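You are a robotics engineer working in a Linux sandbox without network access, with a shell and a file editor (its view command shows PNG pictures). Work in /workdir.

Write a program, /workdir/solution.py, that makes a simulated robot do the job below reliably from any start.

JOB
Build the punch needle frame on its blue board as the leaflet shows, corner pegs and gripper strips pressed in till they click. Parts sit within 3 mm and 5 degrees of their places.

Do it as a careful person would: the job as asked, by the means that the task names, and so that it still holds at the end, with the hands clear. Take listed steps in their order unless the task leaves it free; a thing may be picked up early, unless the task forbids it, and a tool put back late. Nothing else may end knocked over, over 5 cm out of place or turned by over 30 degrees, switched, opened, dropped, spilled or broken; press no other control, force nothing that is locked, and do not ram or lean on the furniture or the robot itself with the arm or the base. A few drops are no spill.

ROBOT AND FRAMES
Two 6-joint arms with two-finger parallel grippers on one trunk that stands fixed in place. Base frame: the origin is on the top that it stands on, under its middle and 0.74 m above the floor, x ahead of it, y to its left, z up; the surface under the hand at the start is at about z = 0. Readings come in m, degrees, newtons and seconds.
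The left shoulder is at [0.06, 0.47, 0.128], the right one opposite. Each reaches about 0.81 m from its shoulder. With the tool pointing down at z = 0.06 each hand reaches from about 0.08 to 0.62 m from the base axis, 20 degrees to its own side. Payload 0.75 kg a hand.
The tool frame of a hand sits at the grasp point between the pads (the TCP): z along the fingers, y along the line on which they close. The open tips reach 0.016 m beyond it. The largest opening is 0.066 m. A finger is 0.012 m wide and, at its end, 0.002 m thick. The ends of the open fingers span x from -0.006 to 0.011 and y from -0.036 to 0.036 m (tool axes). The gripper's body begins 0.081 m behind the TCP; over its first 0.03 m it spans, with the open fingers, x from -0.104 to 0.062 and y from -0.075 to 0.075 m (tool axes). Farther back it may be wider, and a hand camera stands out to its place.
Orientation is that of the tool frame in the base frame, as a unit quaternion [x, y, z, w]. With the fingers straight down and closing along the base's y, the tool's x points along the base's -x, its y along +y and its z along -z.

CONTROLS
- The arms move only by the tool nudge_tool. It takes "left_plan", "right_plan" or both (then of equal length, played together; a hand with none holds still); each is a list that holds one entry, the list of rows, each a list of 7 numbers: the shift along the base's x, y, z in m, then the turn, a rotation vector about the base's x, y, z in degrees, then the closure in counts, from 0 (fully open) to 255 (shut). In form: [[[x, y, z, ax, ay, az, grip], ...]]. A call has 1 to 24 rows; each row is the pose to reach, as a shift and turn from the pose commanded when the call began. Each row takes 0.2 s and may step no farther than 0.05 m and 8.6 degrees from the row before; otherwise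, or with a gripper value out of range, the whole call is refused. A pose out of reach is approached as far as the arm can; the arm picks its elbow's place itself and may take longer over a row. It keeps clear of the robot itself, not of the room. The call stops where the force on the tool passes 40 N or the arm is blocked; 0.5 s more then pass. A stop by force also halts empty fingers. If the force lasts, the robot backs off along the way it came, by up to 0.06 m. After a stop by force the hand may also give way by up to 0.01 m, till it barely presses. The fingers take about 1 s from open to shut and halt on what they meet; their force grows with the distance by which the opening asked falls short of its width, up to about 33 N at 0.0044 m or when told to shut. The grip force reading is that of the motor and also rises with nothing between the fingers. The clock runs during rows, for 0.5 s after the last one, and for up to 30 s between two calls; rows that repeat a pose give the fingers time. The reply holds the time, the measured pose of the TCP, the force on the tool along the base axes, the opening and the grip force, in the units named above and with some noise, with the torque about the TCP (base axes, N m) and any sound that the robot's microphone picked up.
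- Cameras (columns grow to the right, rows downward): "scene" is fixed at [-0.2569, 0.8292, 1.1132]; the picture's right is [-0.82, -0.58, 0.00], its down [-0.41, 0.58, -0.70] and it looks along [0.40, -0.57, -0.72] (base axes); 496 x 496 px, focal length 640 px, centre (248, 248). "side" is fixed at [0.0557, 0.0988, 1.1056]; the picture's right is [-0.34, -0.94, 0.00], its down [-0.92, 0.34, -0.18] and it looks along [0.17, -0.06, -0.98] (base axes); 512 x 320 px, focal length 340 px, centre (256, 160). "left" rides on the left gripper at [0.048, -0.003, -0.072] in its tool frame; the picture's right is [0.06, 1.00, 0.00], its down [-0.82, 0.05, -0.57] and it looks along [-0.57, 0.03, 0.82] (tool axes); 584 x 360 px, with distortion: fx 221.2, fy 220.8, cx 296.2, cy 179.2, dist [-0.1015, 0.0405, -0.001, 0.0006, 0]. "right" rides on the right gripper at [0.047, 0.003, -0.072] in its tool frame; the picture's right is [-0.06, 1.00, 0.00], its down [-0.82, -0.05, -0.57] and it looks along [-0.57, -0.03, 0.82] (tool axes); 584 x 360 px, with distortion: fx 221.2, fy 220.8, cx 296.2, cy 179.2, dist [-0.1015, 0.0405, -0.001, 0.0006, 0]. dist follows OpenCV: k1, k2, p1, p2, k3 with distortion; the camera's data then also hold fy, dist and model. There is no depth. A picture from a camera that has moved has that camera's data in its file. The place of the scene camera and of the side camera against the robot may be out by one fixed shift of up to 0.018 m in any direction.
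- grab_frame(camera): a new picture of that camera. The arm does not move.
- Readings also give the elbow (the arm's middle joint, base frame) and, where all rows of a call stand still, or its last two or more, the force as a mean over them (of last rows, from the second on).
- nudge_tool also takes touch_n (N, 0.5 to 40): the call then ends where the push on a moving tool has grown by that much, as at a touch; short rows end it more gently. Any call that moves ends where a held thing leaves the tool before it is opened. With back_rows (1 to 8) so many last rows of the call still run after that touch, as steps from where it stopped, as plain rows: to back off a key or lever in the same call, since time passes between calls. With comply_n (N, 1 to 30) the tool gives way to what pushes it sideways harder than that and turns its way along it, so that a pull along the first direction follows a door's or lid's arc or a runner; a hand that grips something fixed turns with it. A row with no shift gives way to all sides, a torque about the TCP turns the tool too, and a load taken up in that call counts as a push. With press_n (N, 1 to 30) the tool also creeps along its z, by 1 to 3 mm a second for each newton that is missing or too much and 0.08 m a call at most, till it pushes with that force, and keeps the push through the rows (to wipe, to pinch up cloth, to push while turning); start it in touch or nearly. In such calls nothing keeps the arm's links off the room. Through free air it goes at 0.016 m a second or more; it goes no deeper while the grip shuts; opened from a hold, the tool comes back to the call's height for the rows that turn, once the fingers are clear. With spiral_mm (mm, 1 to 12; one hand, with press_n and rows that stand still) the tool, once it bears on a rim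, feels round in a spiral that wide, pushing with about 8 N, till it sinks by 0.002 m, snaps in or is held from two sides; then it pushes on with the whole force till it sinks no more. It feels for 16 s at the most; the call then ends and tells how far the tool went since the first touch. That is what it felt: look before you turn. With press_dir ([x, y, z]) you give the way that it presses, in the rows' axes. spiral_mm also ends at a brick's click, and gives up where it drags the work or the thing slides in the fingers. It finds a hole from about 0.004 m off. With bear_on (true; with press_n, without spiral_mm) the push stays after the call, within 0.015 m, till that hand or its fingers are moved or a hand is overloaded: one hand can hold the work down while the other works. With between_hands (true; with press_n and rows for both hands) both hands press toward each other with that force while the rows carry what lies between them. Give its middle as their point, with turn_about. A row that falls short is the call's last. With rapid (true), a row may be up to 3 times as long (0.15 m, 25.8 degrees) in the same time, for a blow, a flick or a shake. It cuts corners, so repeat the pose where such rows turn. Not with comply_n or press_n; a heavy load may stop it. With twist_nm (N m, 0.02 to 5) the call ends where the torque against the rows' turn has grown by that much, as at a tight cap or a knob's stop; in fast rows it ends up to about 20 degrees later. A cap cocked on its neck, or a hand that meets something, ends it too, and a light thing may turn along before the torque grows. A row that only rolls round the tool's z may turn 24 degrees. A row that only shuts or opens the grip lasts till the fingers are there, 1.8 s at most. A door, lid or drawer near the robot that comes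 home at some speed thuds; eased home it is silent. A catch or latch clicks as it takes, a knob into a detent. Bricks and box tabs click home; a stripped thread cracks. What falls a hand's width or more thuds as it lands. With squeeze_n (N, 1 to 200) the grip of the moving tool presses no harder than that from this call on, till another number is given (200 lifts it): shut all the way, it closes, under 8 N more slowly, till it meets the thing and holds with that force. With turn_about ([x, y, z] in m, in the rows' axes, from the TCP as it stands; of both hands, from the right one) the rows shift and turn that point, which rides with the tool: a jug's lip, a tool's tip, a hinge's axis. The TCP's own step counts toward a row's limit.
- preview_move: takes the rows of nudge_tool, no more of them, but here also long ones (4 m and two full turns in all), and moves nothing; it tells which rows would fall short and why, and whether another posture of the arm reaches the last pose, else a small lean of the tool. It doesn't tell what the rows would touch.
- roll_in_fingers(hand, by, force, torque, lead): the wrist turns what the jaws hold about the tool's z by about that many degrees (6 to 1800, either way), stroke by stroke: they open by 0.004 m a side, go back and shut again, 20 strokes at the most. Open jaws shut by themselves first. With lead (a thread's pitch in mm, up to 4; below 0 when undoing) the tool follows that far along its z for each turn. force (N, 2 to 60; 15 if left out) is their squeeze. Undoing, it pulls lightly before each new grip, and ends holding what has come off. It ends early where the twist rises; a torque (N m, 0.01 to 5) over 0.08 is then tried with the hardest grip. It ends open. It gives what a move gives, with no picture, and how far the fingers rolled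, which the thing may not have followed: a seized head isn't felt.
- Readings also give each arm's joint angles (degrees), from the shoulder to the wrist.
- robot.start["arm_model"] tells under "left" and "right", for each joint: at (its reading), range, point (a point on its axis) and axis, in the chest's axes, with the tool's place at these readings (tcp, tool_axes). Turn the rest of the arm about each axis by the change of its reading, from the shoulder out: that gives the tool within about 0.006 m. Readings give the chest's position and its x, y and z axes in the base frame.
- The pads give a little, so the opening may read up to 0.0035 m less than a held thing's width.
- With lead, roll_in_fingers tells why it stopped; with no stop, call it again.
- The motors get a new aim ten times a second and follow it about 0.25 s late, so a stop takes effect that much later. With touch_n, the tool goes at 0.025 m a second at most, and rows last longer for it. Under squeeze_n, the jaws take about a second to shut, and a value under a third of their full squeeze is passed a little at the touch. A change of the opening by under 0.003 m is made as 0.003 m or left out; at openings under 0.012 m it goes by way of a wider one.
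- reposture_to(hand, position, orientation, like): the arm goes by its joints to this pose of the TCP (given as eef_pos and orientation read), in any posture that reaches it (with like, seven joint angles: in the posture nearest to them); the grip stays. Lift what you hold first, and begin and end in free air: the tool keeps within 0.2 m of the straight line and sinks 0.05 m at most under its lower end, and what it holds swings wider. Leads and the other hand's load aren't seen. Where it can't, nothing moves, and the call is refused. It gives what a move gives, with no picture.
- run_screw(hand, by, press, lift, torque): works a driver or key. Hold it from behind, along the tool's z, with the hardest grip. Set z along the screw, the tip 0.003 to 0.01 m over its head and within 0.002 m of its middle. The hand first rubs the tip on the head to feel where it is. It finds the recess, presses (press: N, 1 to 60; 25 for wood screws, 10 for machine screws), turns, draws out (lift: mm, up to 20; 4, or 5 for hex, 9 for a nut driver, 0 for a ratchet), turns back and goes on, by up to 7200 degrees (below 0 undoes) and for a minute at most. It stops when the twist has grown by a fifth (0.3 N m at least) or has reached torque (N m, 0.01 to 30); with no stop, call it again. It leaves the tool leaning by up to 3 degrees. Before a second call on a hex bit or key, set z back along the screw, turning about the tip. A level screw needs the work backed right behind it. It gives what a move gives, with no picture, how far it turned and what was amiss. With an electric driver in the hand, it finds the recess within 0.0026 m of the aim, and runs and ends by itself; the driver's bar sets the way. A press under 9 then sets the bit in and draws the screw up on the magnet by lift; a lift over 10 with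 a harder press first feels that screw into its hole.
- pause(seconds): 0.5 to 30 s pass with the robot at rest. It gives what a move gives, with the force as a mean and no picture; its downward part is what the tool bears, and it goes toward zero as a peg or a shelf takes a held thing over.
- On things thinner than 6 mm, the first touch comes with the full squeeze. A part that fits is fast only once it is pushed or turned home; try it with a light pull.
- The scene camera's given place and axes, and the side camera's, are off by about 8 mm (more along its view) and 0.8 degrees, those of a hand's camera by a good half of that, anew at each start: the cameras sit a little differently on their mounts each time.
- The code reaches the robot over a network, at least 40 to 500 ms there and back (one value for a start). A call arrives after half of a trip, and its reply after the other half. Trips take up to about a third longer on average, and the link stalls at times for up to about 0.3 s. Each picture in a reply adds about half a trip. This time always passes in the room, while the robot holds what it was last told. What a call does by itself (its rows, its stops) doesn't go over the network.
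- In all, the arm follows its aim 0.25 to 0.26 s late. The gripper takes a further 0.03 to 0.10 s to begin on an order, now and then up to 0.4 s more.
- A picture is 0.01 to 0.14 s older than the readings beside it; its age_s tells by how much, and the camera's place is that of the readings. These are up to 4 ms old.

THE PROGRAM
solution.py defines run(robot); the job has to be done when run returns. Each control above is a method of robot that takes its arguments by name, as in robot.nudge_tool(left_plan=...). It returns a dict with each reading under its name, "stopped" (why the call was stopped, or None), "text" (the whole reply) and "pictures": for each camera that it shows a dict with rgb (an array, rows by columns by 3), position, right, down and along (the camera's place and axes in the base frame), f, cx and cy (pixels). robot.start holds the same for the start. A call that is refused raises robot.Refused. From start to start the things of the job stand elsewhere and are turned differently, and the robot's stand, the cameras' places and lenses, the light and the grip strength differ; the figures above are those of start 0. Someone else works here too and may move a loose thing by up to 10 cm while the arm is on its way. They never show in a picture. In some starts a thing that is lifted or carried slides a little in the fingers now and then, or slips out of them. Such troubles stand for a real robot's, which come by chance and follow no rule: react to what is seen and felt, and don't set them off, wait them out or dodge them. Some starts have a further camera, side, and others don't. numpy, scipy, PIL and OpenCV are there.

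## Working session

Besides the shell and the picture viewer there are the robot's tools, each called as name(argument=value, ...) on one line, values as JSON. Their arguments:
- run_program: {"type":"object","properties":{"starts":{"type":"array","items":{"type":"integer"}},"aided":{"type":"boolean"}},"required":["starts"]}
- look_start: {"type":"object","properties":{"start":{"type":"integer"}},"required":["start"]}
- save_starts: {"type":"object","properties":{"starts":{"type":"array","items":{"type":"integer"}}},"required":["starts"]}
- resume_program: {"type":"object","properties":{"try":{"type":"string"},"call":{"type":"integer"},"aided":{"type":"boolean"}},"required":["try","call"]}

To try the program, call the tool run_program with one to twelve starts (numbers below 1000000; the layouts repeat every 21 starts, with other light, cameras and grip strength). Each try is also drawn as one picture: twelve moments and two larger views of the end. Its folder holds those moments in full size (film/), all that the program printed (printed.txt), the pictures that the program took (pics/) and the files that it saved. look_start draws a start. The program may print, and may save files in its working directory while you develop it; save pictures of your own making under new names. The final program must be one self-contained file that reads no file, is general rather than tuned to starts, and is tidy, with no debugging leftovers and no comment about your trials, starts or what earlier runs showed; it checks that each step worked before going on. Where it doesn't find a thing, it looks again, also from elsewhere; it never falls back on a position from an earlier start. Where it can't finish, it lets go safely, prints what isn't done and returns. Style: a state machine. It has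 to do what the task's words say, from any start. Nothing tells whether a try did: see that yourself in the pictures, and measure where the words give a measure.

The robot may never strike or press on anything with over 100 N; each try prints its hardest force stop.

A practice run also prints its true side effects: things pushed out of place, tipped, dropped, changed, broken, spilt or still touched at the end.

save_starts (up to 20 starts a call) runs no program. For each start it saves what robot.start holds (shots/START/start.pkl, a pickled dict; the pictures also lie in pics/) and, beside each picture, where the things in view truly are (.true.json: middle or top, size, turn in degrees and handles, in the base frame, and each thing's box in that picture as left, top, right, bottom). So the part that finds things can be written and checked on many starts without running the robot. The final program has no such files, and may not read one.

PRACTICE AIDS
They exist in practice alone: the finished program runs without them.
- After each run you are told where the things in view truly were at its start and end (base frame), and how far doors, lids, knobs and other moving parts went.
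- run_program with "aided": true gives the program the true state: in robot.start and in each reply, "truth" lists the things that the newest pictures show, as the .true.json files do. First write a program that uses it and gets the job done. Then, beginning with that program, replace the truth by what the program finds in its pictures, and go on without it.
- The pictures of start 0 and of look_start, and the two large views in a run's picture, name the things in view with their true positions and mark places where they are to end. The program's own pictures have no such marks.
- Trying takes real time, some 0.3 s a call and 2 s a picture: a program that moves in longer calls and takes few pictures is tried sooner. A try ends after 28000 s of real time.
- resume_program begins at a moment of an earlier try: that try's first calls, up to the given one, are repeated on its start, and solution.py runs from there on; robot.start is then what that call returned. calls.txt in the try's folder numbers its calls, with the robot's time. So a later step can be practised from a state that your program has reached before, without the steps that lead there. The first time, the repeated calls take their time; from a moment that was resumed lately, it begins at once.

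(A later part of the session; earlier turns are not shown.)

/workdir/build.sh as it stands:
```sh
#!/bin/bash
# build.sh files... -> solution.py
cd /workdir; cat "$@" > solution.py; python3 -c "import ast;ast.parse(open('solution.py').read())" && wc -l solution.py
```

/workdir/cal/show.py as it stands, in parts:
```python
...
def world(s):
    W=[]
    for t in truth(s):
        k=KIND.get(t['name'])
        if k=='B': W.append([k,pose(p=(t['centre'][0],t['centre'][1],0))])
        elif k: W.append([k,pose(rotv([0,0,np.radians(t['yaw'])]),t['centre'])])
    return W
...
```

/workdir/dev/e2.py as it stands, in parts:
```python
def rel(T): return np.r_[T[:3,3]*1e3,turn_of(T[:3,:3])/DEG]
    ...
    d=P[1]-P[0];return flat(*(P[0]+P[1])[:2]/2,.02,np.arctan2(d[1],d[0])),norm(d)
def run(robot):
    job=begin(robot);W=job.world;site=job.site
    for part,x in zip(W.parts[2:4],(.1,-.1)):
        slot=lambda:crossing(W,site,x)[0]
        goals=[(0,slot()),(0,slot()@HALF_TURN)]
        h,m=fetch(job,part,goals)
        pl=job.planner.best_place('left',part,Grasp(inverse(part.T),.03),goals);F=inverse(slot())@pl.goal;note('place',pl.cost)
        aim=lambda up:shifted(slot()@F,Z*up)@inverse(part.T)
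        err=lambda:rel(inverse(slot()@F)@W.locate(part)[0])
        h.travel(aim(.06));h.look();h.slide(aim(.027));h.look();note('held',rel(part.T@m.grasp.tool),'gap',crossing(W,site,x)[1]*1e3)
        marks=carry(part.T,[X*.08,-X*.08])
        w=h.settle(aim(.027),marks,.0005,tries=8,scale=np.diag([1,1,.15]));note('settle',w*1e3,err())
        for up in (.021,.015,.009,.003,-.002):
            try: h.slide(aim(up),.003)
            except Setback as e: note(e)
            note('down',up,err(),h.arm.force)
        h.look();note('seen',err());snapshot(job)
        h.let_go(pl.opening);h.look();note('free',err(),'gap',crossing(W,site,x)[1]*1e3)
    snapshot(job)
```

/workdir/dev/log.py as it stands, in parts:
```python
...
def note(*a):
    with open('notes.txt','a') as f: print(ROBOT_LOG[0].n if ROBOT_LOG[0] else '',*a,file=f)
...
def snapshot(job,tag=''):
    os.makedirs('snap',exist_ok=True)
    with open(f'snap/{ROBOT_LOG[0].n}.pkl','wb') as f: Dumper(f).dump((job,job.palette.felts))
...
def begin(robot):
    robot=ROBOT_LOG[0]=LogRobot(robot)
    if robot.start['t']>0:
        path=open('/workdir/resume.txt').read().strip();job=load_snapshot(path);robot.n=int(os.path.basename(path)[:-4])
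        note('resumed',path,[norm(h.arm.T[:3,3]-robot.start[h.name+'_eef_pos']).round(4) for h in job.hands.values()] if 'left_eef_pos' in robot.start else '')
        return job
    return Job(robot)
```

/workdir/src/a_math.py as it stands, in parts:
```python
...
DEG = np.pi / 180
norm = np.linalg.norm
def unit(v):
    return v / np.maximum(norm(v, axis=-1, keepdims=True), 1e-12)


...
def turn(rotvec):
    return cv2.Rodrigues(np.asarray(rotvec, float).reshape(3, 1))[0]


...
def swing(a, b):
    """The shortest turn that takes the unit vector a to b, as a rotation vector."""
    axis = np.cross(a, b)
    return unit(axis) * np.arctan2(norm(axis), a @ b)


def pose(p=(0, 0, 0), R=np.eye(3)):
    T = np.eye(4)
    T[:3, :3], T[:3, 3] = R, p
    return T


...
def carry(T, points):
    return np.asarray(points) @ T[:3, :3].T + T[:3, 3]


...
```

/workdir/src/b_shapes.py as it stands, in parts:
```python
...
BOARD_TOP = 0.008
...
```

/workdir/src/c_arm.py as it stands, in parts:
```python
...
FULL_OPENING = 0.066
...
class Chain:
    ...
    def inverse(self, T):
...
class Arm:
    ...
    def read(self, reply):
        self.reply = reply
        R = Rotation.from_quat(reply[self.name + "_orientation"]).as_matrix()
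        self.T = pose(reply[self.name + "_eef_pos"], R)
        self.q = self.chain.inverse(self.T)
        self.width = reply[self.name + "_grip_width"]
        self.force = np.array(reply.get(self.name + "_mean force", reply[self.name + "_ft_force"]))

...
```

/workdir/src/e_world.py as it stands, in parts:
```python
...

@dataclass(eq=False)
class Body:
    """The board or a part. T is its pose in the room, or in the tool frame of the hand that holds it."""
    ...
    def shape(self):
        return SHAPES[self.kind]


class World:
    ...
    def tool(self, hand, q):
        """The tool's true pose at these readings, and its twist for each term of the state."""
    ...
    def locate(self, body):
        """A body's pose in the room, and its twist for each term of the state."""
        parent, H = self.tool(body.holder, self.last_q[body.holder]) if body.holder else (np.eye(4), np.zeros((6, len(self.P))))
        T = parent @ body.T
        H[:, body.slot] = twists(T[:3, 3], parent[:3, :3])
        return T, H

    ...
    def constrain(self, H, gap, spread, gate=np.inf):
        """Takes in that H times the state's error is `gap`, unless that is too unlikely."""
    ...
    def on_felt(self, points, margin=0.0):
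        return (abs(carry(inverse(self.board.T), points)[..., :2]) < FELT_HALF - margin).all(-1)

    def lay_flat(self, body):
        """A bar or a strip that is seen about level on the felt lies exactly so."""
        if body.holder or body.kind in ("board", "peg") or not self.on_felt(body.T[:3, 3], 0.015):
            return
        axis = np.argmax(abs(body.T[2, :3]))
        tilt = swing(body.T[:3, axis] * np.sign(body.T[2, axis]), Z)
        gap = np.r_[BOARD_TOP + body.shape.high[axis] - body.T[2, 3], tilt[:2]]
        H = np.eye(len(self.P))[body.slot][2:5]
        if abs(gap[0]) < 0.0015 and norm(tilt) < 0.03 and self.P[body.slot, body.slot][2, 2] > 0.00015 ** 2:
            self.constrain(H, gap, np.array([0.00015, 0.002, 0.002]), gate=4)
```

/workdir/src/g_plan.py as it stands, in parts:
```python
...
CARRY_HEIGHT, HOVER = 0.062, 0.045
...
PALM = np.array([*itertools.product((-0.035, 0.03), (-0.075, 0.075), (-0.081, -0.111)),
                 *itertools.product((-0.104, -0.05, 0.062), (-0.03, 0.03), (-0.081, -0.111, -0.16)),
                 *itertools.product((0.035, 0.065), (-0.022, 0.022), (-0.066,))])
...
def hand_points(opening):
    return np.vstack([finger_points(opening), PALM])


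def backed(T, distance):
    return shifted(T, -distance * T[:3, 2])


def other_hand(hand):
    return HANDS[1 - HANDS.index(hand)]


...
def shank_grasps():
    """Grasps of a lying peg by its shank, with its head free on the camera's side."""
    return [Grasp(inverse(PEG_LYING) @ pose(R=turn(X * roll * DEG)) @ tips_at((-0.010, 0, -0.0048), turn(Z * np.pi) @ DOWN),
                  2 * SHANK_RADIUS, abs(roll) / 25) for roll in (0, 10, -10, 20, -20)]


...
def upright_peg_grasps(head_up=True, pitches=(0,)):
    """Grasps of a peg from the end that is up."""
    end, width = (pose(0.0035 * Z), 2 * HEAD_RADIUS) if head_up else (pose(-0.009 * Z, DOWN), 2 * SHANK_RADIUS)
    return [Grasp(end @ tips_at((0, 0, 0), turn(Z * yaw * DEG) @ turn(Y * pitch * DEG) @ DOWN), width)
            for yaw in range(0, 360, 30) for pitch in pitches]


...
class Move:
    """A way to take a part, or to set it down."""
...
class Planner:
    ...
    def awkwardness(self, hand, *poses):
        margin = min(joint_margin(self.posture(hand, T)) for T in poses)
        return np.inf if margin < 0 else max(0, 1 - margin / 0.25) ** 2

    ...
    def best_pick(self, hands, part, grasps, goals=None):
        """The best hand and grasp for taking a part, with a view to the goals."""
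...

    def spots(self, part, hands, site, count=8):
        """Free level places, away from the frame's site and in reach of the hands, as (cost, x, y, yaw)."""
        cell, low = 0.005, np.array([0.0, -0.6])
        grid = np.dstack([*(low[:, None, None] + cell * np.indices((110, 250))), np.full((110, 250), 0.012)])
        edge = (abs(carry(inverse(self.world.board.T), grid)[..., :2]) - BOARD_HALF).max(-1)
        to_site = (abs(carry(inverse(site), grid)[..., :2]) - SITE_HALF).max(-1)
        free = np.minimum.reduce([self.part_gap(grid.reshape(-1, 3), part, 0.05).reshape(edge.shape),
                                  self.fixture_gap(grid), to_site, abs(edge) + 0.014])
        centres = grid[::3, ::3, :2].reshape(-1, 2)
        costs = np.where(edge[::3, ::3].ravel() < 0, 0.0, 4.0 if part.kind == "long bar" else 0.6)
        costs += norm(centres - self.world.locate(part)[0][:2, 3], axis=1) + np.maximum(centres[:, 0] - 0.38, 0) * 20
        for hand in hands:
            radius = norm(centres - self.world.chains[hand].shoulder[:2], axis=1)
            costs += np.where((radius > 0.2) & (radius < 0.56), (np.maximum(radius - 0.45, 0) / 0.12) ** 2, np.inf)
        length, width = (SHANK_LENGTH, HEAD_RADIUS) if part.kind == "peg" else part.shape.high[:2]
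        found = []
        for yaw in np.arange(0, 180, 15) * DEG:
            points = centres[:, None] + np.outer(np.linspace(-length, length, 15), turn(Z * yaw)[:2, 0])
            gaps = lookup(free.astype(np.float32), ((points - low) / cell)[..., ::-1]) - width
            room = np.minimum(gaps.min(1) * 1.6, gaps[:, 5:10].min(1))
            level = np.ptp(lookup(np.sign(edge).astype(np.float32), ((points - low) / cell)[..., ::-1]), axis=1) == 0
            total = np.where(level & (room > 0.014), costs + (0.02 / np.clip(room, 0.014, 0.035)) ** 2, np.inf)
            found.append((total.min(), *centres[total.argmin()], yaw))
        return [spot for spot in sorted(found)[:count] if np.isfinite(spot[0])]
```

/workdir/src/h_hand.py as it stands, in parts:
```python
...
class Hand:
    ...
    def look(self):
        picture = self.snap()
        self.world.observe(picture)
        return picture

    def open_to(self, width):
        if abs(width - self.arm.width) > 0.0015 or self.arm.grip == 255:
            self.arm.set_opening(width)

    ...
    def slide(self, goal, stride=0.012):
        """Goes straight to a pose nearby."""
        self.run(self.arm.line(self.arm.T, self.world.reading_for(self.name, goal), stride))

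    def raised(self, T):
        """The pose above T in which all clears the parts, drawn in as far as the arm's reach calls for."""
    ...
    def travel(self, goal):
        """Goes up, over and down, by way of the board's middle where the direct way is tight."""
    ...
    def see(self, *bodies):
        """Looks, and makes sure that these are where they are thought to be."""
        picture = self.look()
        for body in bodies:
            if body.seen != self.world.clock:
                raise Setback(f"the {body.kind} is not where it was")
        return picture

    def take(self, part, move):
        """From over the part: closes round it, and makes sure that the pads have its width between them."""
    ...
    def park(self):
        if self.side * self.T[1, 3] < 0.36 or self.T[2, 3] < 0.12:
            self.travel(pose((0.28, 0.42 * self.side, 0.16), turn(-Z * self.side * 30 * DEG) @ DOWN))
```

```bash
cd /workdir; cat runs/015*/notes.txt; ls runs/015*/snap
```

```text
165 resumed /workdir/runs/014_start30/snap/165.pkl [np.float64(0.0002), np.float64(0.0002)]
165 pick 0.22222222222222227 0.048 [  3.5   0.   12.5   0.  180.    0. ]
169   look l 0:1.00 3:1.00 4:0.74
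173   look l 0:1.00 3:1.00 4:0.48
180 held 0.0295 27.8 [-0.85  0.    0.56  0.   -0.12  0.  ]
183   look l 0:1.00 3h:0.99 4:0.98
183 held [-0.15 -0.06  1.08 -0.16  0.02 -0.71]
183 place 0.11111111111111113
186   look l 3h:0.95
189   look l 3h:1.00 0:1.00 2:0.98
189 held [ 0.58 -0.08  0.87 -0.51 -0.01 -0.79] gap 161.48962447277037
193 settle 0.3519218814581003 [-0.05  0.13 25.57  0.32  0.4  -0.14]
194 down 0.021 [-0.1  -0.15 21.62  0.13 -0.05  0.38] [ 0.9 -0.3  2.1]
195 down 0.015 [-0.69  0.11 14.34 -0.07  0.11 -0.34] [ 0.3 -1.8  2.2]
196 down 0.009 [-0.57  0.34  9.38 -0.15 -0.12  0.18] [-0.6  1.   3.2]
197 down 0.003 [ 0.06  0.22  2.85 -0.    0.08  0.23] [-0.8 -0.3  2.1]
198 down -0.002 [ 0.58 -0.55  0.16 -0.22 -0.06 -0.08] [-1.2  1.6 17.9]
200   look l 3h:0.97 0:1.00 2:0.99
200 seen [ 0.81 -0.18  0.24 -0.24 -0.05 -0.02]
204   look l 0:1.00 2:0.99 4:0.84 3:0.99
204 free [ 0.85 -0.13  0.03 -0.01  0.02 -0.2 ] gap 161.52365678385732
204 pick 0.22222222222222227 0.048 [  3.5   0.   12.5   0.  180.    0. ]
208   look l 0:1.00 4:1.00
212   look l 0:1.00 4:1.00
219 held 0.0295 27.4 [-0.92  0.   -1.48  0.    1.44  0.  ]
222   look l 0:1.00 4h:0.97
222 held [-0.21 -0.11 -1.14 -0.36  1.69 -0.21]
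222 place 0.11111111111111113
225   look l 4h:1.00 6:1.00 3:1.00
228   look l 4h:1.00 0:1.00 6:1.00 2:1.00
228 held [ 0.41 -0.12 -1.34 -0.43  1.69 -0.22] gap 160.87792045991432
236 settle 0.9553851947617832 [-0.66 -0.46 25.01  0.19 -0.19  0.16]
237 down 0.021 [-0.43 -1.84 24.83 -0.4   0.24  0.17] [ 0.3 -2.4  1.8]
238 down 0.015 [ 0.96 -1.71 21.93 -0.39 -0.11  0.09] [-1.8 -0.2 13.2]
239 down 0.009 [ 1.86 -1.2  11.42 -0.26 -0.37 -0.04] [ 0.6 -2.5 14.3]
240 down 0.003 [ 0.21  0.89  1.51 -0.35 -0.28  0.08] [ 0.5 -0.6  4. ]
241 down -0.002 [-0.    1.07  0.35  0.22 -0.04  0.06] [-2.8  8.   0.9]
243   look l 4h:1.00 0:1.00 6:1.00 2:0.99
243 seen [-0.2   0.32  0.22  0.16 -0.07 -0.03]
247   look l 0:1.00 2:1.00 4:1.00 6:1.00
247 free [-0.09 -0.04  0.05  0.    0.   -0.11] gap 160.90076619978237
200.pkl
243.pkl
247.pkl
```

```bash
cd /workdir; export OMP_NUM_THREADS=1; python3 - <<'E'
p='src/e_world.py';s=open(p).read()
i=s.index('    def lay_flat')
s=s[:i]+'''    def lay_flat(self, body):
        """A part that is seen lying about level on the felt or the table lies exactly so."""
        if body.holder or body is self.board:
            return
        peg, centre = body.kind == "peg", body.T[:3, 3]
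        if peg:
            body.T = unspun(body.T, -Z if abs(body.T[2, 2]) < 0.8 else X)
        axis = np.argmax(abs(body.T[2, :3]))
        tilt = swing(body.T[:3, axis] * np.sign(body.T[2, axis]), Z)
        gap = np.r_[BOARD_TOP * self.on_felt(centre) + body.shape.high[axis] - centre[2], tilt[:2]]
        near = abs(gap[0]) < 0.002 and norm(tilt) < (0.12 if peg else 0.03)
        even = self.on_felt(centre, 0.015) or not self.on_felt(carry(body.T, body.shape.corners), -0.006).any()
        if near and even and self.P[body.slot, body.slot][2, 2] > 0.0002 ** 2:
            spread = np.array([0.0003, 0.03, 0.03] if peg else [0.00015, 0.002, 0.002])
            self.constrain(np.eye(len(self.P))[body.slot][2:5], gap, spread, gate=4)
'''
s=s.replace('''@dataclass(eq=False)
class Body''','''def unspun(T, way):
    """A round part's pose, turned about its own z till its x points most nearly that way."""
    y = unit(np.cross(T[:3, 2], way))
    return pose(T[:3, 3], np.c_[np.cross(y, T[:3, 2]), y, T[:3, 2]])


@dataclass(eq=False)
class Body''')
open(p,'w').write(s)
p='src/g_plan.py';s=open(p).read()
s=s.replace('''    def spots(self''','''    def best_meeting(self, giver, part, grasps):
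        """Where the other hand can best take a held part, with both tools leaning alike toward each other."""
        taker, held, best = other_hand(giver), inverse(part.T), Move()
        points = hand_points(0.03)
        for grasp in sorted(grasps, key=lambda g: g.cost):
            apart = norm(carry(held, PALM)[:, None] - carry(grasp.tool, points), axis=2).min()
            base = grasp.cost + (0.03 / apart) ** 4
            down, across = unit(held[:3, 2] + grasp.tool[:3, 2]), unit(held[:3, 2] - grasp.tool[:3, 2])
            toward = Y * np.sign(self.world.chains[taker].shoulder[1])
            square = np.c_[toward, np.cross(-Z, toward), -Z] @ np.array([across, np.cross(down, across), down])
            lowest = np.vstack([carry(held, points), carry(grasp.tool, points), part.shape.corners])
            for x, y, yaw, lean in itertools.product((0.24, 0.29, 0.34), (-0.07, 0), (0, 25, -25), (0, 15, -15, -30)):
                cost = base + abs(yaw) / 100 + abs(lean) / 100 + 2 * abs(y + 0.07)
                if cost < best.cost:
                    R = turn(Z * yaw * DEG) @ turn(Y * lean * DEG) @ square
                    T = pose((x, y, CARRY_HEIGHT + 0.01 - (lowest @ R[2]).min()), R)
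                    cost += self.awkwardness(giver, T @ held, backed(T @ held, HOVER))
                    cost += self.awkwardness(taker, T @ grasp.tool, backed(T @ grasp.tool, HOVER))
                    if cost < best.cost:
                        best = Move(cost, taker, grasp, grasp.width + 0.016, T)
        return best

    def spots(self''')
s=s.replace("for yaw in range(0, 360, 30) for pitch in pitches]","for yaw in range(0, 360, 45) for pitch in pitches]")
open(p,'w').write(s)
s=open('/workdir/dev/e1.py').read()
open('/workdir/dev/e2.py','w').write(s[:s.index('def run(')]+'''def run(robot):
    job=begin(robot);W=job.world;site=job.site;L,R=job.hands['left'],job.hands['right']
    for p in W.parts[8:]: W.lay_flat(p)
    opts=[(job.planner.best_pick(['right'],p,shank_grasps()),p) for p in W.parts[8:]];note([o[0].cost for o in opts])
    m,part=min(opts,key=lambda o:o[0].cost)
    L.park();R.open_to(FULL_OPENING);R.travel(backed(part.T@m.grasp.tool,HOVER));R.see(part)
    R.slide(backed(part.T@m.grasp.tool,HOVER));R.see(part);m=job.planner.best_pick(['right'],part,shank_grasps());note(m.cost,m.opening)
    R.take(part,m);note('held',R.arm.width,rel(part.T@m.grasp.tool));R.slide(R.raised(R.T));R.look();note('held',rel(part.T@m.grasp.tool));snapshot(job)
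    part.T=unspun(part.T,Z)
    mm=job.planner.best_meeting('right',part,upright_peg_grasps());note('meet',mm.cost,rel(mm.goal),rel(inverse(part.T)),rel(mm.grasp.tool))
    R.travel(mm.goal@inverse(part.T));R.look();L.open_to(.05)
    L.travel(backed(W.locate(part)[0]@mm.grasp.tool,HOVER));L.look();R.look();snapshot(job)
    L.take(part,mm);note('held',L.arm.width,rel(part.T@mm.grasp.tool));R.open_to(.03);R.slide(backed(R.T,HOVER));L.look();note('held',rel(part.T@mm.grasp.tool))
    R.park();snapshot(job)
''')
E
./build.sh src/*.py dev/log.py dev/e2.py; echo /workdir/runs/015_start30/snap/247.pkl > resume.txt
```

```text
1617 solution.py
```

resume_program(try="runs/015_start30", call=247)

```text
start 30: the program ran to its end; ended at 428 s after 51 calls; force stops 0; side effects: frame peg is still touched; picture: runs/016_start30/film.png
truly, at the start (base frame, m): long frame bar middle [0.195, 0.379, 0.02], turned -100.0 degrees; short frame bar middle [0.307, 0.385, 0.02], turned -90.0 degrees; short frame bar middle [0.382, 0.385, 0.02], turned -90.0 degrees; long gripper strip middle [0.177, -0.134, 0.015], turned -141.0 degrees; long gripper strip middle [0.275, -0.14, 0.015], turned -90.0 degrees; short gripper strip middle [0.096, 0.024, 0.007], turned 117.0 degrees; short gripper strip middle [0.416, -0.123, 0.015], turned -51.0 degrees; corner peg middle [0.215, -0.225, 0.017], turned 97.0 degrees; corner peg middle [0.146, -0.29, 0.009], turned -49.0 degrees; corner peg middle [0.317, -0.225, 0.017], turned -120.0 degrees; corner peg middle [0.435, -0.257, 0.017], turned -135.0 degrees; long frame bar middle [0.401, 0.094, 0.02], turned 100.0 degrees; frame kit board middle [0.317, 0.105, 0.016], turned -90.0 degrees; frame leaflet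 middle [0.611, 0.11, 0.133], turned -97.0 degrees; cream napkin middle [0.327, -0.442, 0.022], its own corners [[0.408, -0.372, 0.001], [0.369, -0.493, 0.001], [0.342, -0.557, 0.001], [0.297, -0.387, 0.045]], 24% lying open
truly, at the end (base frame, m): long frame bar middle [0.217, 0.122, 0.02], turned -90.0 degrees; short frame bar middle [0.297, 0.221, 0.02], turned -180.0 degrees; short frame bar middle [0.296, 0.021, 0.02], turned 180.0 degrees; long gripper strip middle [0.177, -0.134, 0.015], turned -141.0 degrees; long gripper strip middle [0.275, -0.14, 0.015], turned -90.0 degrees; short gripper strip middle [0.096, 0.024, 0.007], turned 117.0 degrees; short gripper strip middle [0.416, -0.123, 0.015], turned -51.0 degrees; corner peg middle [0.231, -0.071, 0.087], turned -106.0 degrees; corner peg middle [0.146, -0.29, 0.009], turned -49.0 degrees; corner peg middle [0.321, -0.222, 0.017], turned -30.0 degrees; corner peg middle [0.439, -0.255, 0.017], turned -45.0 degrees; long frame bar middle [0.377, 0.122, 0.02], turned 90.0 degrees; cream napkin middle [0.327, -0.442, 0.022], its own corners [[0.408, -0.372, 0.001], [0.369, -0.493, 0.001], [0.342, -0.557, 0.001], [0.297, -0.387, 0.045]], 24% lying open; frame kit board middle [0.317, 0.105, 0.016], turned -90.0 degrees; frame leaflet middle [0.611, 0.11, 0.133], turned -97.0 degrees
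```

```bash
cd /workdir; cat runs/016*/notes.txt; ls runs/016*/snap
```

```text
247 resumed /workdir/runs/015_start30/snap/247.pkl [np.float64(0.0002), np.float64(0.0)]
247 [0.11111111111111113, np.float64(0.22967993957385546), np.float64(0.9432082779017342), np.float64(2.6384939133523275)]
251   look r 0:1.00 5:0.99 2:0.86 8:0.96 1:0.88 9:0.86 4:0.94 3:0.83 10:0.86 6:0.94
254   look r 0:1.00 2:0.87 8:0.94 1:0.90 3:0.92 12:0.71 6:0.95 9:0.95 10:0.83 4:0.93 5:1.00
254 0.11111111111111113 0.026
258   look r 0:0.99 1:0.81 9:0.92 6:0.81 10:0.94 4:0.92 5:0.94
265 held 0.0066 [-0.26  0.   -0.82  0.   -0.08 -0.  ]
268   look r 0:1.00 6:0.97 1:0.91 12:0.73 9h:0.77 10:0.82 5:0.95 4:0.98
268 held [ 0.46  0.02  0.3   0.03  1.57 -0.29]
268 meet 0.12515304279828462 [240.   -70.    93.33 -34.57  34.57  85.1 ] [ -11.01    0.02  -13.95 -128.86    0.32 -125.39] [ -3.5   0.   19.  180.   -0.    0. ]
273   look r 9h:0.89 0:1.00 2:0.92 8:0.99 1:0.97 4:0.92
277   look l 9h:0.82 0:0.86 6:0.96 7:0.90 11:0.50 5:0.99
279   look r 0:1.00 1:1.00 2:0.95 8:0.98 4:0.92 9h:0.89
283   look l 0:0.85 6:0.99 7:0.95 9h:0.83 5:0.97 11:0.94 10:1.00
292 held 0.0162 [ 0.01  0.   -0.3   0.    0.14  0.  ]
296   look l 0:1.00 6:0.97 7:0.93 5:0.99 9h:0.96 10:0.92 11:0.84
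296 held [-0.51  0.02 -0.47 -0.07  0.21  0.  ]
268.pkl
279.pkl
298.pkl
```

```bash
cd /workdir/dev; export OMP_NUM_THREADS=1; python3 lk.py 016 258 268 279 277 283 296 -s 3 -c 200,40,400,240
```

```text
(no output)
```

View /workdir/v/a.png

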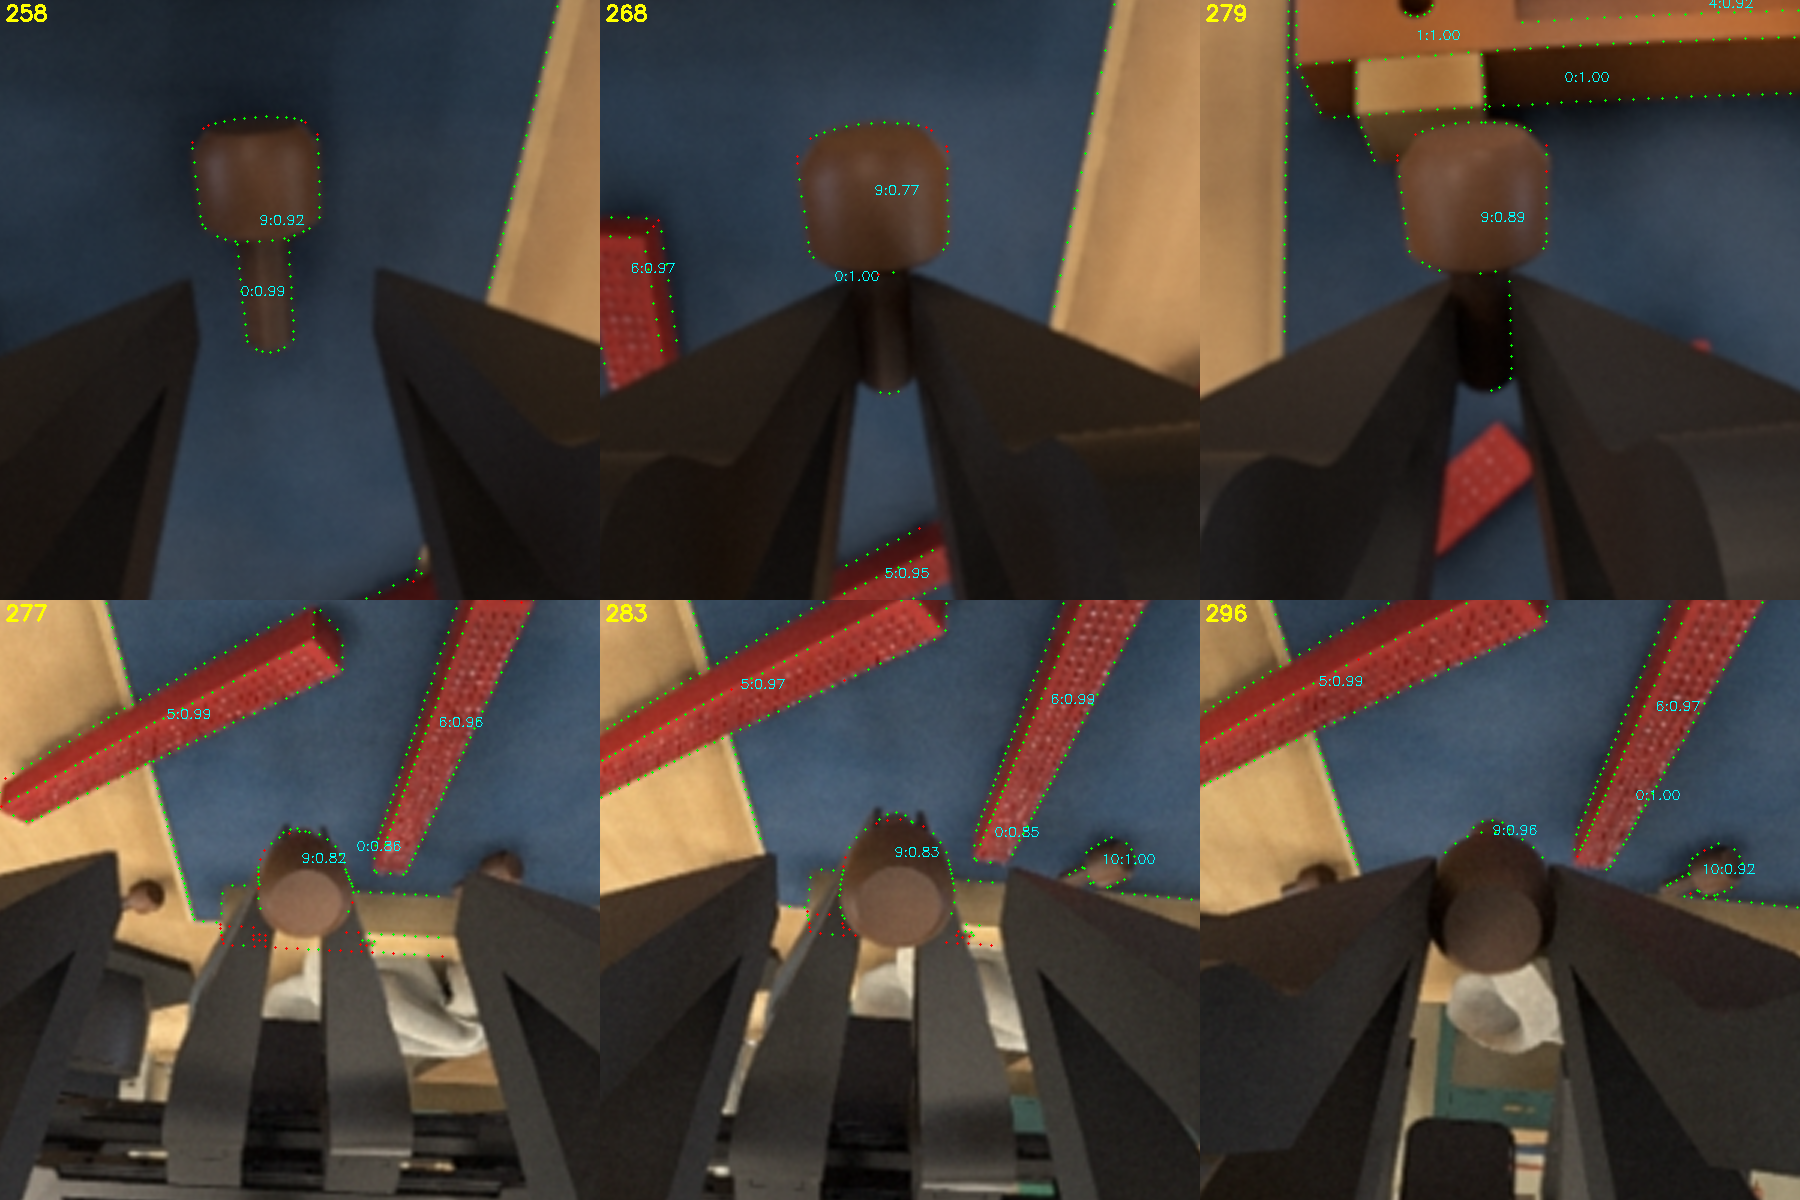

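```bash
cd /workdir; ls; wc -l src/*.py dev/*.py; cat src/a_math.py src/b_shapes.py
```

```text
__pycache__
build.sh
cal
dev
exp
mont.py
pics
resume.txt
runs
sheet.py
shots
solution.py
src
start0
tr.py
v
    84 src/a_math.py
   199 src/b_shapes.py
   127 src/c_arm.py
   240 src/d_vision.py
   262 src/e_world.py
   199 src/f_find.py
   225 src/g_plan.py
   167 src/h_hand.py
    41 src/i_job.py
    30 dev/e1.py
    22 dev/e2.py
    28 dev/e_survey.py
    22 dev/layouts.py
    16 dev/lk.py
    51 dev/log.py
    12 dev/q.py
    17 dev/q2.py
    42 dev/t1.py
    68 dev/t2.py
    12 dev/t3.py
    16 dev/t4.py
    15 dev/t5.py
    34 dev/t6.py
    13 dev/t7.py
    27 dev/util.py
  1969 total
import itertools
from dataclasses import dataclass, field

import cv2
import numpy as np
from scipy.spatial.transform import Rotation

cv2.setNumThreads(1)

# ------------------------------------------------------------------ poses

X, Y, Z = np.eye(3)
DOWN = np.diag([-1.0, 1.0, -1.0])
DEG = np.pi / 180
norm = np.linalg.norm


def unit(v):
    return v / np.maximum(norm(v, axis=-1, keepdims=True), 1e-12)


def wrap(angle):
    return (angle + np.pi) % (2 * np.pi) - np.pi


def skew(v):
    return np.array([[0, -v[2], v[1]], [v[2], 0, -v[0]], [-v[1], v[0], 0]])


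def turn(rotvec):
    return cv2.Rodrigues(np.asarray(rotvec, float).reshape(3, 1))[0]


def turn_of(R):
    return Rotation.from_matrix(R).as_rotvec()


def swing(a, b):
    """The shortest turn that takes the unit vector a to b, as a rotation vector."""
    axis = np.cross(a, b)
    return unit(axis) * np.arctan2(norm(axis), a @ b)


def pose(p=(0, 0, 0), R=np.eye(3)):
    T = np.eye(4)
    T[:3, :3], T[:3, 3] = R, p
    return T


def flat(x, y, z, yaw):
    return pose((x, y, z), turn(Z * yaw))


def heading(T):
    return np.arctan2(T[1, 0], T[0, 0])


def inverse(T):
    return pose(-T[:3, :3].T @ T[:3, 3], T[:3, :3].T)


def carry(T, points):
    return np.asarray(points) @ T[:3, :3].T + T[:3, 3]


def shifted(T, shift):
    return pose(T[:3, 3] + shift, T[:3, :3])


def nudged(T, step):
    """T after a shift (step[:3]) and a turn about its own origin (step[3:])."""
    return pose(T[:3, 3] + step[:3], turn(step[3:]) @ T[:3, :3])


def step_between(A, B):
    return np.r_[B[:3, 3] - A[:3, 3], turn_of(B[:3, :3] @ A[:3, :3].T)]


def twists(point, R=np.eye(3)):
    """Maps a shift and a turn about `point`, in the axes R, to a twist about the origin."""
    out = np.zeros((6, 6))
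    out[:3, :3] = out[3:, 3:] = R
    out[:3, 3:] = skew(point) @ R
    return out

# ------------------------------------------------------------------ shapes

FELT, WOOD, ORANGE, RED, GREEN, BROWN, ROBOT, OTHER = range(8)

BOARD_TOP = 0.008
FELT_HALF = np.array([0.1408, 0.4262])
BOARD_HALF = np.array([0.145, 0.43])
RACK_CENTRE, RACK_HALF, RACK_PITCH = np.array([-0.013, -0.3855, 0.0195]), np.array([0.1073, 0.015, 0.0115]), 0.058
BAR_WIDTH, BAR_HEIGHT, NOTCH_WIDTH, HOLE_RADIUS = 0.030, 0.024, 0.0308, 0.0042
LONG_NOTCH, SHORT_NOTCH = 0.100, 0.080
GROOVE_WIDTH, GROOVE_DEPTH = 0.0155, 0.005
STRIP_WIDTH, STRIP_HEIGHT, PIN_HEIGHT = 0.014, 0.012, 0.002
HEAD_RADIUS, HEAD_LENGTH, SHANK_RADIUS, SHANK_LENGTH = 0.009, 0.014, 0.004, 0.021
SITE_HALF = np.array([0.13, 0.11])
FINGER_TIP = np.array([0.0035, 0.0, 0.0155])
SAMPLE_STEP = 0.002


class Shape:
    """Points on a thing's edges, each with its tangent and the normals of the two faces that meet there,
    and the boxes that the thing fills."""

    def __init__(self, stuff):
        self.stuff = stuff
        self.samples, self.boxes = [], []

    def edge(self, a, b, first, second, outline=True, stuff=None):
        a, b = np.array(a, float), np.array(b, float)
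        count = max(2, round(norm(b - a) / SAMPLE_STEP))
        for i in range(count):
            self.samples.append((a + (b - a) * (i + 0.5) / count, unit(b - a), first, second, outline,
                                 self.stuff if stuff is None else stuff, i - count // 2, norm(b - a) / count))

    def ring(self, centre, radius, first, facing, outline, count=16):
        for i in range(count):
            out = turn(Z * 2 * np.pi * i / count) @ X
            self.samples.append((centre + radius * out, np.cross(Z, out), first, facing * out, outline,
                                 self.stuff, i, 4 * np.pi * radius / count))

    def prism(self, profile, width, centre=(0, 0, 0), stuff=None):
        """A profile in x and z, anticlockwise, drawn out along y."""
        corners = np.array([(x, 0, z) for x, z in profile]) + centre
        ends = np.roll(corners, -1, axis=0)
        normals = np.cross(Y, unit(ends - corners))
        for a, b, normal, earlier in zip(corners, ends, normals, np.roll(normals, 1, axis=0)):
            for side in (Y, -Y):
                self.edge(a + side * width / 2, b + side * width / 2, normal, side, stuff=stuff)
            self.edge(a - Y * width / 2, a + Y * width / 2, normal, earlier, np.cross(normal, earlier)[1] > 0, stuff)

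    def block(self, half, centre=(0, 0, 0), stuff=None):
        x, y, z = half
        self.prism([(-x, -z), (x, -z), (x, z), (-x, z)], 2 * y, centre, stuff)
        self.boxes.append(np.r_[np.subtract(centre, half), np.add(centre, half)])

    def done(self, low, high):
        (self.point, self.tangent, self.first, self.second,
         self.outline, self.stuffs, self.rank, self.spacing) = map(np.array, zip(*self.samples))
        self.boxes, self.low, self.high = np.array(self.boxes), np.array(low), np.array(high)
        self.corners = np.array(list(itertools.product(*zip(low, high))))
        return self

    def seen_from(self, eye):
        """The edge points, their tangents and their outward directions, and which of them face the eye
        and lie on the outline."""
        sight = unit(eye - self.point)
        a, b = (sight * self.first).sum(1), (sight * self.second).sum(1)
        outline = self.outline & (a * b <= 0)
        shown = (np.maximum(a, b) > 0) & (outline | (np.minimum(abs(a), abs(b)) > 0.15))
        return self.point, self.tangent, self.first + self.second, shown, outline

    def hides(self, points, eye, margin):
        ray = eye - points
        ray[abs(ray) < 1e-9] = 1e-9
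        a = (self.boxes[:, :3] - margin - points[:, None]) / ray[:, None]
        b = (self.boxes[:, 3:] + margin - points[:, None]) / ray[:, None]
        enter, leave = np.minimum(a, b).max(2), np.maximum(a, b).min(2)
        return ((leave > np.maximum(enter, 0)) & (enter < 1)).any(1)

    def distance(self, points):
        """From each point to the thing, below zero inside it."""
        gap = np.maximum(self.boxes[:, :3] - points[:, None], points[:, None] - self.boxes[:, 3:])
        return (norm(np.maximum(gap, 0), axis=2) + np.minimum(gap.max(2), 0)).min(1)


class PegShape(Shape):
    """A peg along z, head up, with its origin under the head."""

    PROFILE = ((HEAD_LENGTH, 0.0075), (HEAD_LENGTH - 0.0015, HEAD_RADIUS), (0.001, HEAD_RADIUS), (0, 0.008),
               (0, SHANK_RADIUS), (0.001 - SHANK_LENGTH, SHANK_RADIUS), (-SHANK_LENGTH, 0.003))

    def __init__(self):
        super().__init__(BROWN)
        slopes = [np.array([0.0, 1.0])] + [unit(np.array([z0 - z1, r1 - r0]))
                                           for (z0, r0), (z1, r1) in zip(self.PROFILE, self.PROFILE[1:])] + [np.array([0.0, -1.0])]
        self.flanks = []
        for i, (z, radius) in enumerate(self.PROFILE):
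            if i != 4:
                count = 28 if radius > 0.005 else 14
                for k in range(count):
                    out = turn(Z * 2 * np.pi * k / count) @ X
                    first, second = (s[0] * out + s[1] * Z for s in slopes[i:i + 2])
                    self.samples.append((z * Z + radius * out, np.cross(Z, out), first, second, True, BROWN, k, 0.004))
        self.rims = len(self.samples)
        for top, bottom, radius in ((HEAD_LENGTH - 0.002, 0.002, HEAD_RADIUS), (-0.002, 0.002 - SHANK_LENGTH, SHANK_RADIUS)):
            for side in (1, -1):
                for k, z in enumerate(np.arange(bottom, top + 1e-4, 0.002)):
                    self.samples.append((z * Z, Z, X, X, True, BROWN, k, 0.004))
                    self.flanks.append(side * radius)
        self.flanks = np.array(self.flanks)
        self.cylinders = ((0.0005, HEAD_LENGTH - 0.0005, HEAD_RADIUS), (0.0005 - SHANK_LENGTH, 0.001, SHANK_RADIUS))
        self.done((-HEAD_RADIUS, -HEAD_RADIUS, -SHANK_LENGTH), (HEAD_RADIUS, HEAD_RADIUS, HEAD_LENGTH))

    def seen_from(self, eye):
        point, tangent, outward, _, outline = super().seen_from(eye)
        point, toward = point.copy(), unit(eye * [1, 1, 0])
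        lean = np.minimum(abs(self.flanks) / max(norm(eye[:2]), 1e-6), 1)
        out = np.outer(lean, toward) + np.outer(np.sign(self.flanks) * np.sqrt(1 - lean ** 2), np.cross(Z, toward))
        point[self.rims:] += out * abs(self.flanks)[:, None]
        outward[self.rims:], outline[self.rims:] = out, lean < 0.9
        return point, tangent, outward, outline, outline

    def hides(self, points, eye, margin):
        ray, hit = eye - points, np.zeros(len(points), bool)
        for bottom, top, radius in self.cylinders:
            ends = np.sort((np.array([bottom - margin, top + margin]) - points[:, 2:]) / (ray[:, 2:] + 1e-12), axis=1)
            enter, leave = np.maximum(ends[:, 0], 0), np.minimum(ends[:, 1], 1)
            nearest = -(points[:, :2] * ray[:, :2]).sum(1) / ((ray[:, :2] ** 2).sum(1) + 1e-12)
            at = points + np.clip(nearest, enter, leave)[:, None] * ray
            hit |= (enter < leave) & (norm(at[:, :2], axis=1) < radius + margin)
        return hit

    def distance(self, points):
        gaps = [np.c_[norm(points[:, :2], axis=1) - radius, np.maximum(bottom - points[:, 2], points[:, 2] - top)]
                for bottom, top, radius in self.cylinders]
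        return np.min([norm(np.maximum(g, 0), axis=1) + np.minimum(g.max(1), 0) for g in gaps], axis=0)


def bar_shape(stuff, length, notch, notches_up, groove):
    shape = Shape(stuff)
    end, w, h = length / 2, BAR_WIDTH / 2, BAR_HEIGHT / 2
    a, b = notch - NOTCH_WIDTH / 2, notch + NOTCH_WIDTH / 2
    profile = [(-end, -h), (end, -h), (end, h), (b, h), (b, 0), (a, 0), (a, h), (-a, h), (-a, 0), (-b, 0), (-b, h), (-end, h)]
    shape.prism(profile if notches_up else [(-x, -z) for x, z in profile], BAR_WIDTH)
    x, y, floor = groove / 2, GROOVE_WIDTH / 2, h - GROOVE_DEPTH
    low, high = (-h, 0) if notches_up else (0, h)
    boxes = [(-a, -w, -h, a, w, floor)]
    for s in (1, -1):
        shape.edge((-x, s * y, h), (x, s * y, h), Z, -s * Y, False)
        shape.edge((s * x, -y, h), (s * x, y, h), Z, -s * X, False)
        shape.ring(np.array([s * notch, 0, high]), HOLE_RADIUS, Z, -1, False)
        boxes += [(-a, s * y, floor, a, s * w, h), (s * x, -w, floor, s * a, w, h),
                  (s * a, -w, low, s * b, w, high), (s * b, -w, -h, s * end, w, h)]
    shape.boxes = [np.r_[np.minimum(box[:3], box[3:]), np.maximum(box[:3], box[3:])] for box in boxes]
    return shape.done((-end, -w, -h), (end, w, h))


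def strip_shape(stuff, length):
    shape, half = Shape(stuff), np.array([length, STRIP_WIDTH, STRIP_HEIGHT]) / 2
    shape.block(half)
    return shape.done(-half, half)


def board_shape():
    shape = Shape(WOOD)
    x, y = FELT_HALF
    for s in (1, -1):
        shape.edge((-x, s * y, BOARD_TOP), (x, s * y, BOARD_TOP), Z + s * Y / 99, -Z + s * Y / 99, stuff=FELT)
        shape.edge((s * x, -y, BOARD_TOP), (s * x, y, BOARD_TOP), Z + s * X / 99, -Z + s * X / 99, stuff=FELT)
    shape.block(RACK_HALF, RACK_CENTRE)
    for i in range(4):
        shape.ring(RACK_CENTRE + ((i - 1.5) * RACK_PITCH, 0, RACK_HALF[2]), 0.0046, Z, -1, False)
    return shape.done((*-BOARD_HALF, 0), (*BOARD_HALF, RACK_CENTRE[2] + RACK_HALF[2]))


def finger_lines(width, side):
    """One finger's edges in the tool frame: far inner root, far tip, near tip, outer tip and outer shoulder."""
    far, near = np.array([-0.0014, width / 2, 0.0155]), np.array([0.0084, width / 2, 0.0155])
    outer = near + 0.002 * Y
    return np.array([far + 0.085 * np.array([-0.367, 0.103, -1]), far, near, outer,
                     outer + 0.036 * np.array([0.2, 0.438, -1])]) * [1, side, 1]


def finger_shape(width):
    shape = Shape(ROBOT)
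    for side in (1, -1):
        root, far, near, outer, shoulder = finger_lines(width, side)
        for a, b, span, out in ((far, root, (0.05, 0.65), -side * Y), (far, near, (0.15, 0.85), -side * Y),
                                (outer, shoulder, (0.06, 0.72), X + Z)):
            shape.edge(a + (b - a) * span[0], a + (b - a) * span[1], out / 99 + Z, out / 99 - Z)
    shape.boxes = np.zeros((0, 6))
    return shape.done((-0.03, -0.05, -0.05), (0.02, 0.05, 0.02))


SHAPES = {"board": board_shape(), "peg": PegShape(),
          "long bar": bar_shape(WOOD, 0.26, LONG_NOTCH, True, 0.1515),
          "short bar": bar_shape(ORANGE, 0.22, SHORT_NOTCH, False, 0.1113),
          "long strip": strip_shape(RED, 0.15), "short strip": strip_shape(GREEN, 0.11)}
KIT = {"long bar": 2, "short bar": 2, "long strip": 2, "short strip": 2, "peg": 4}
```

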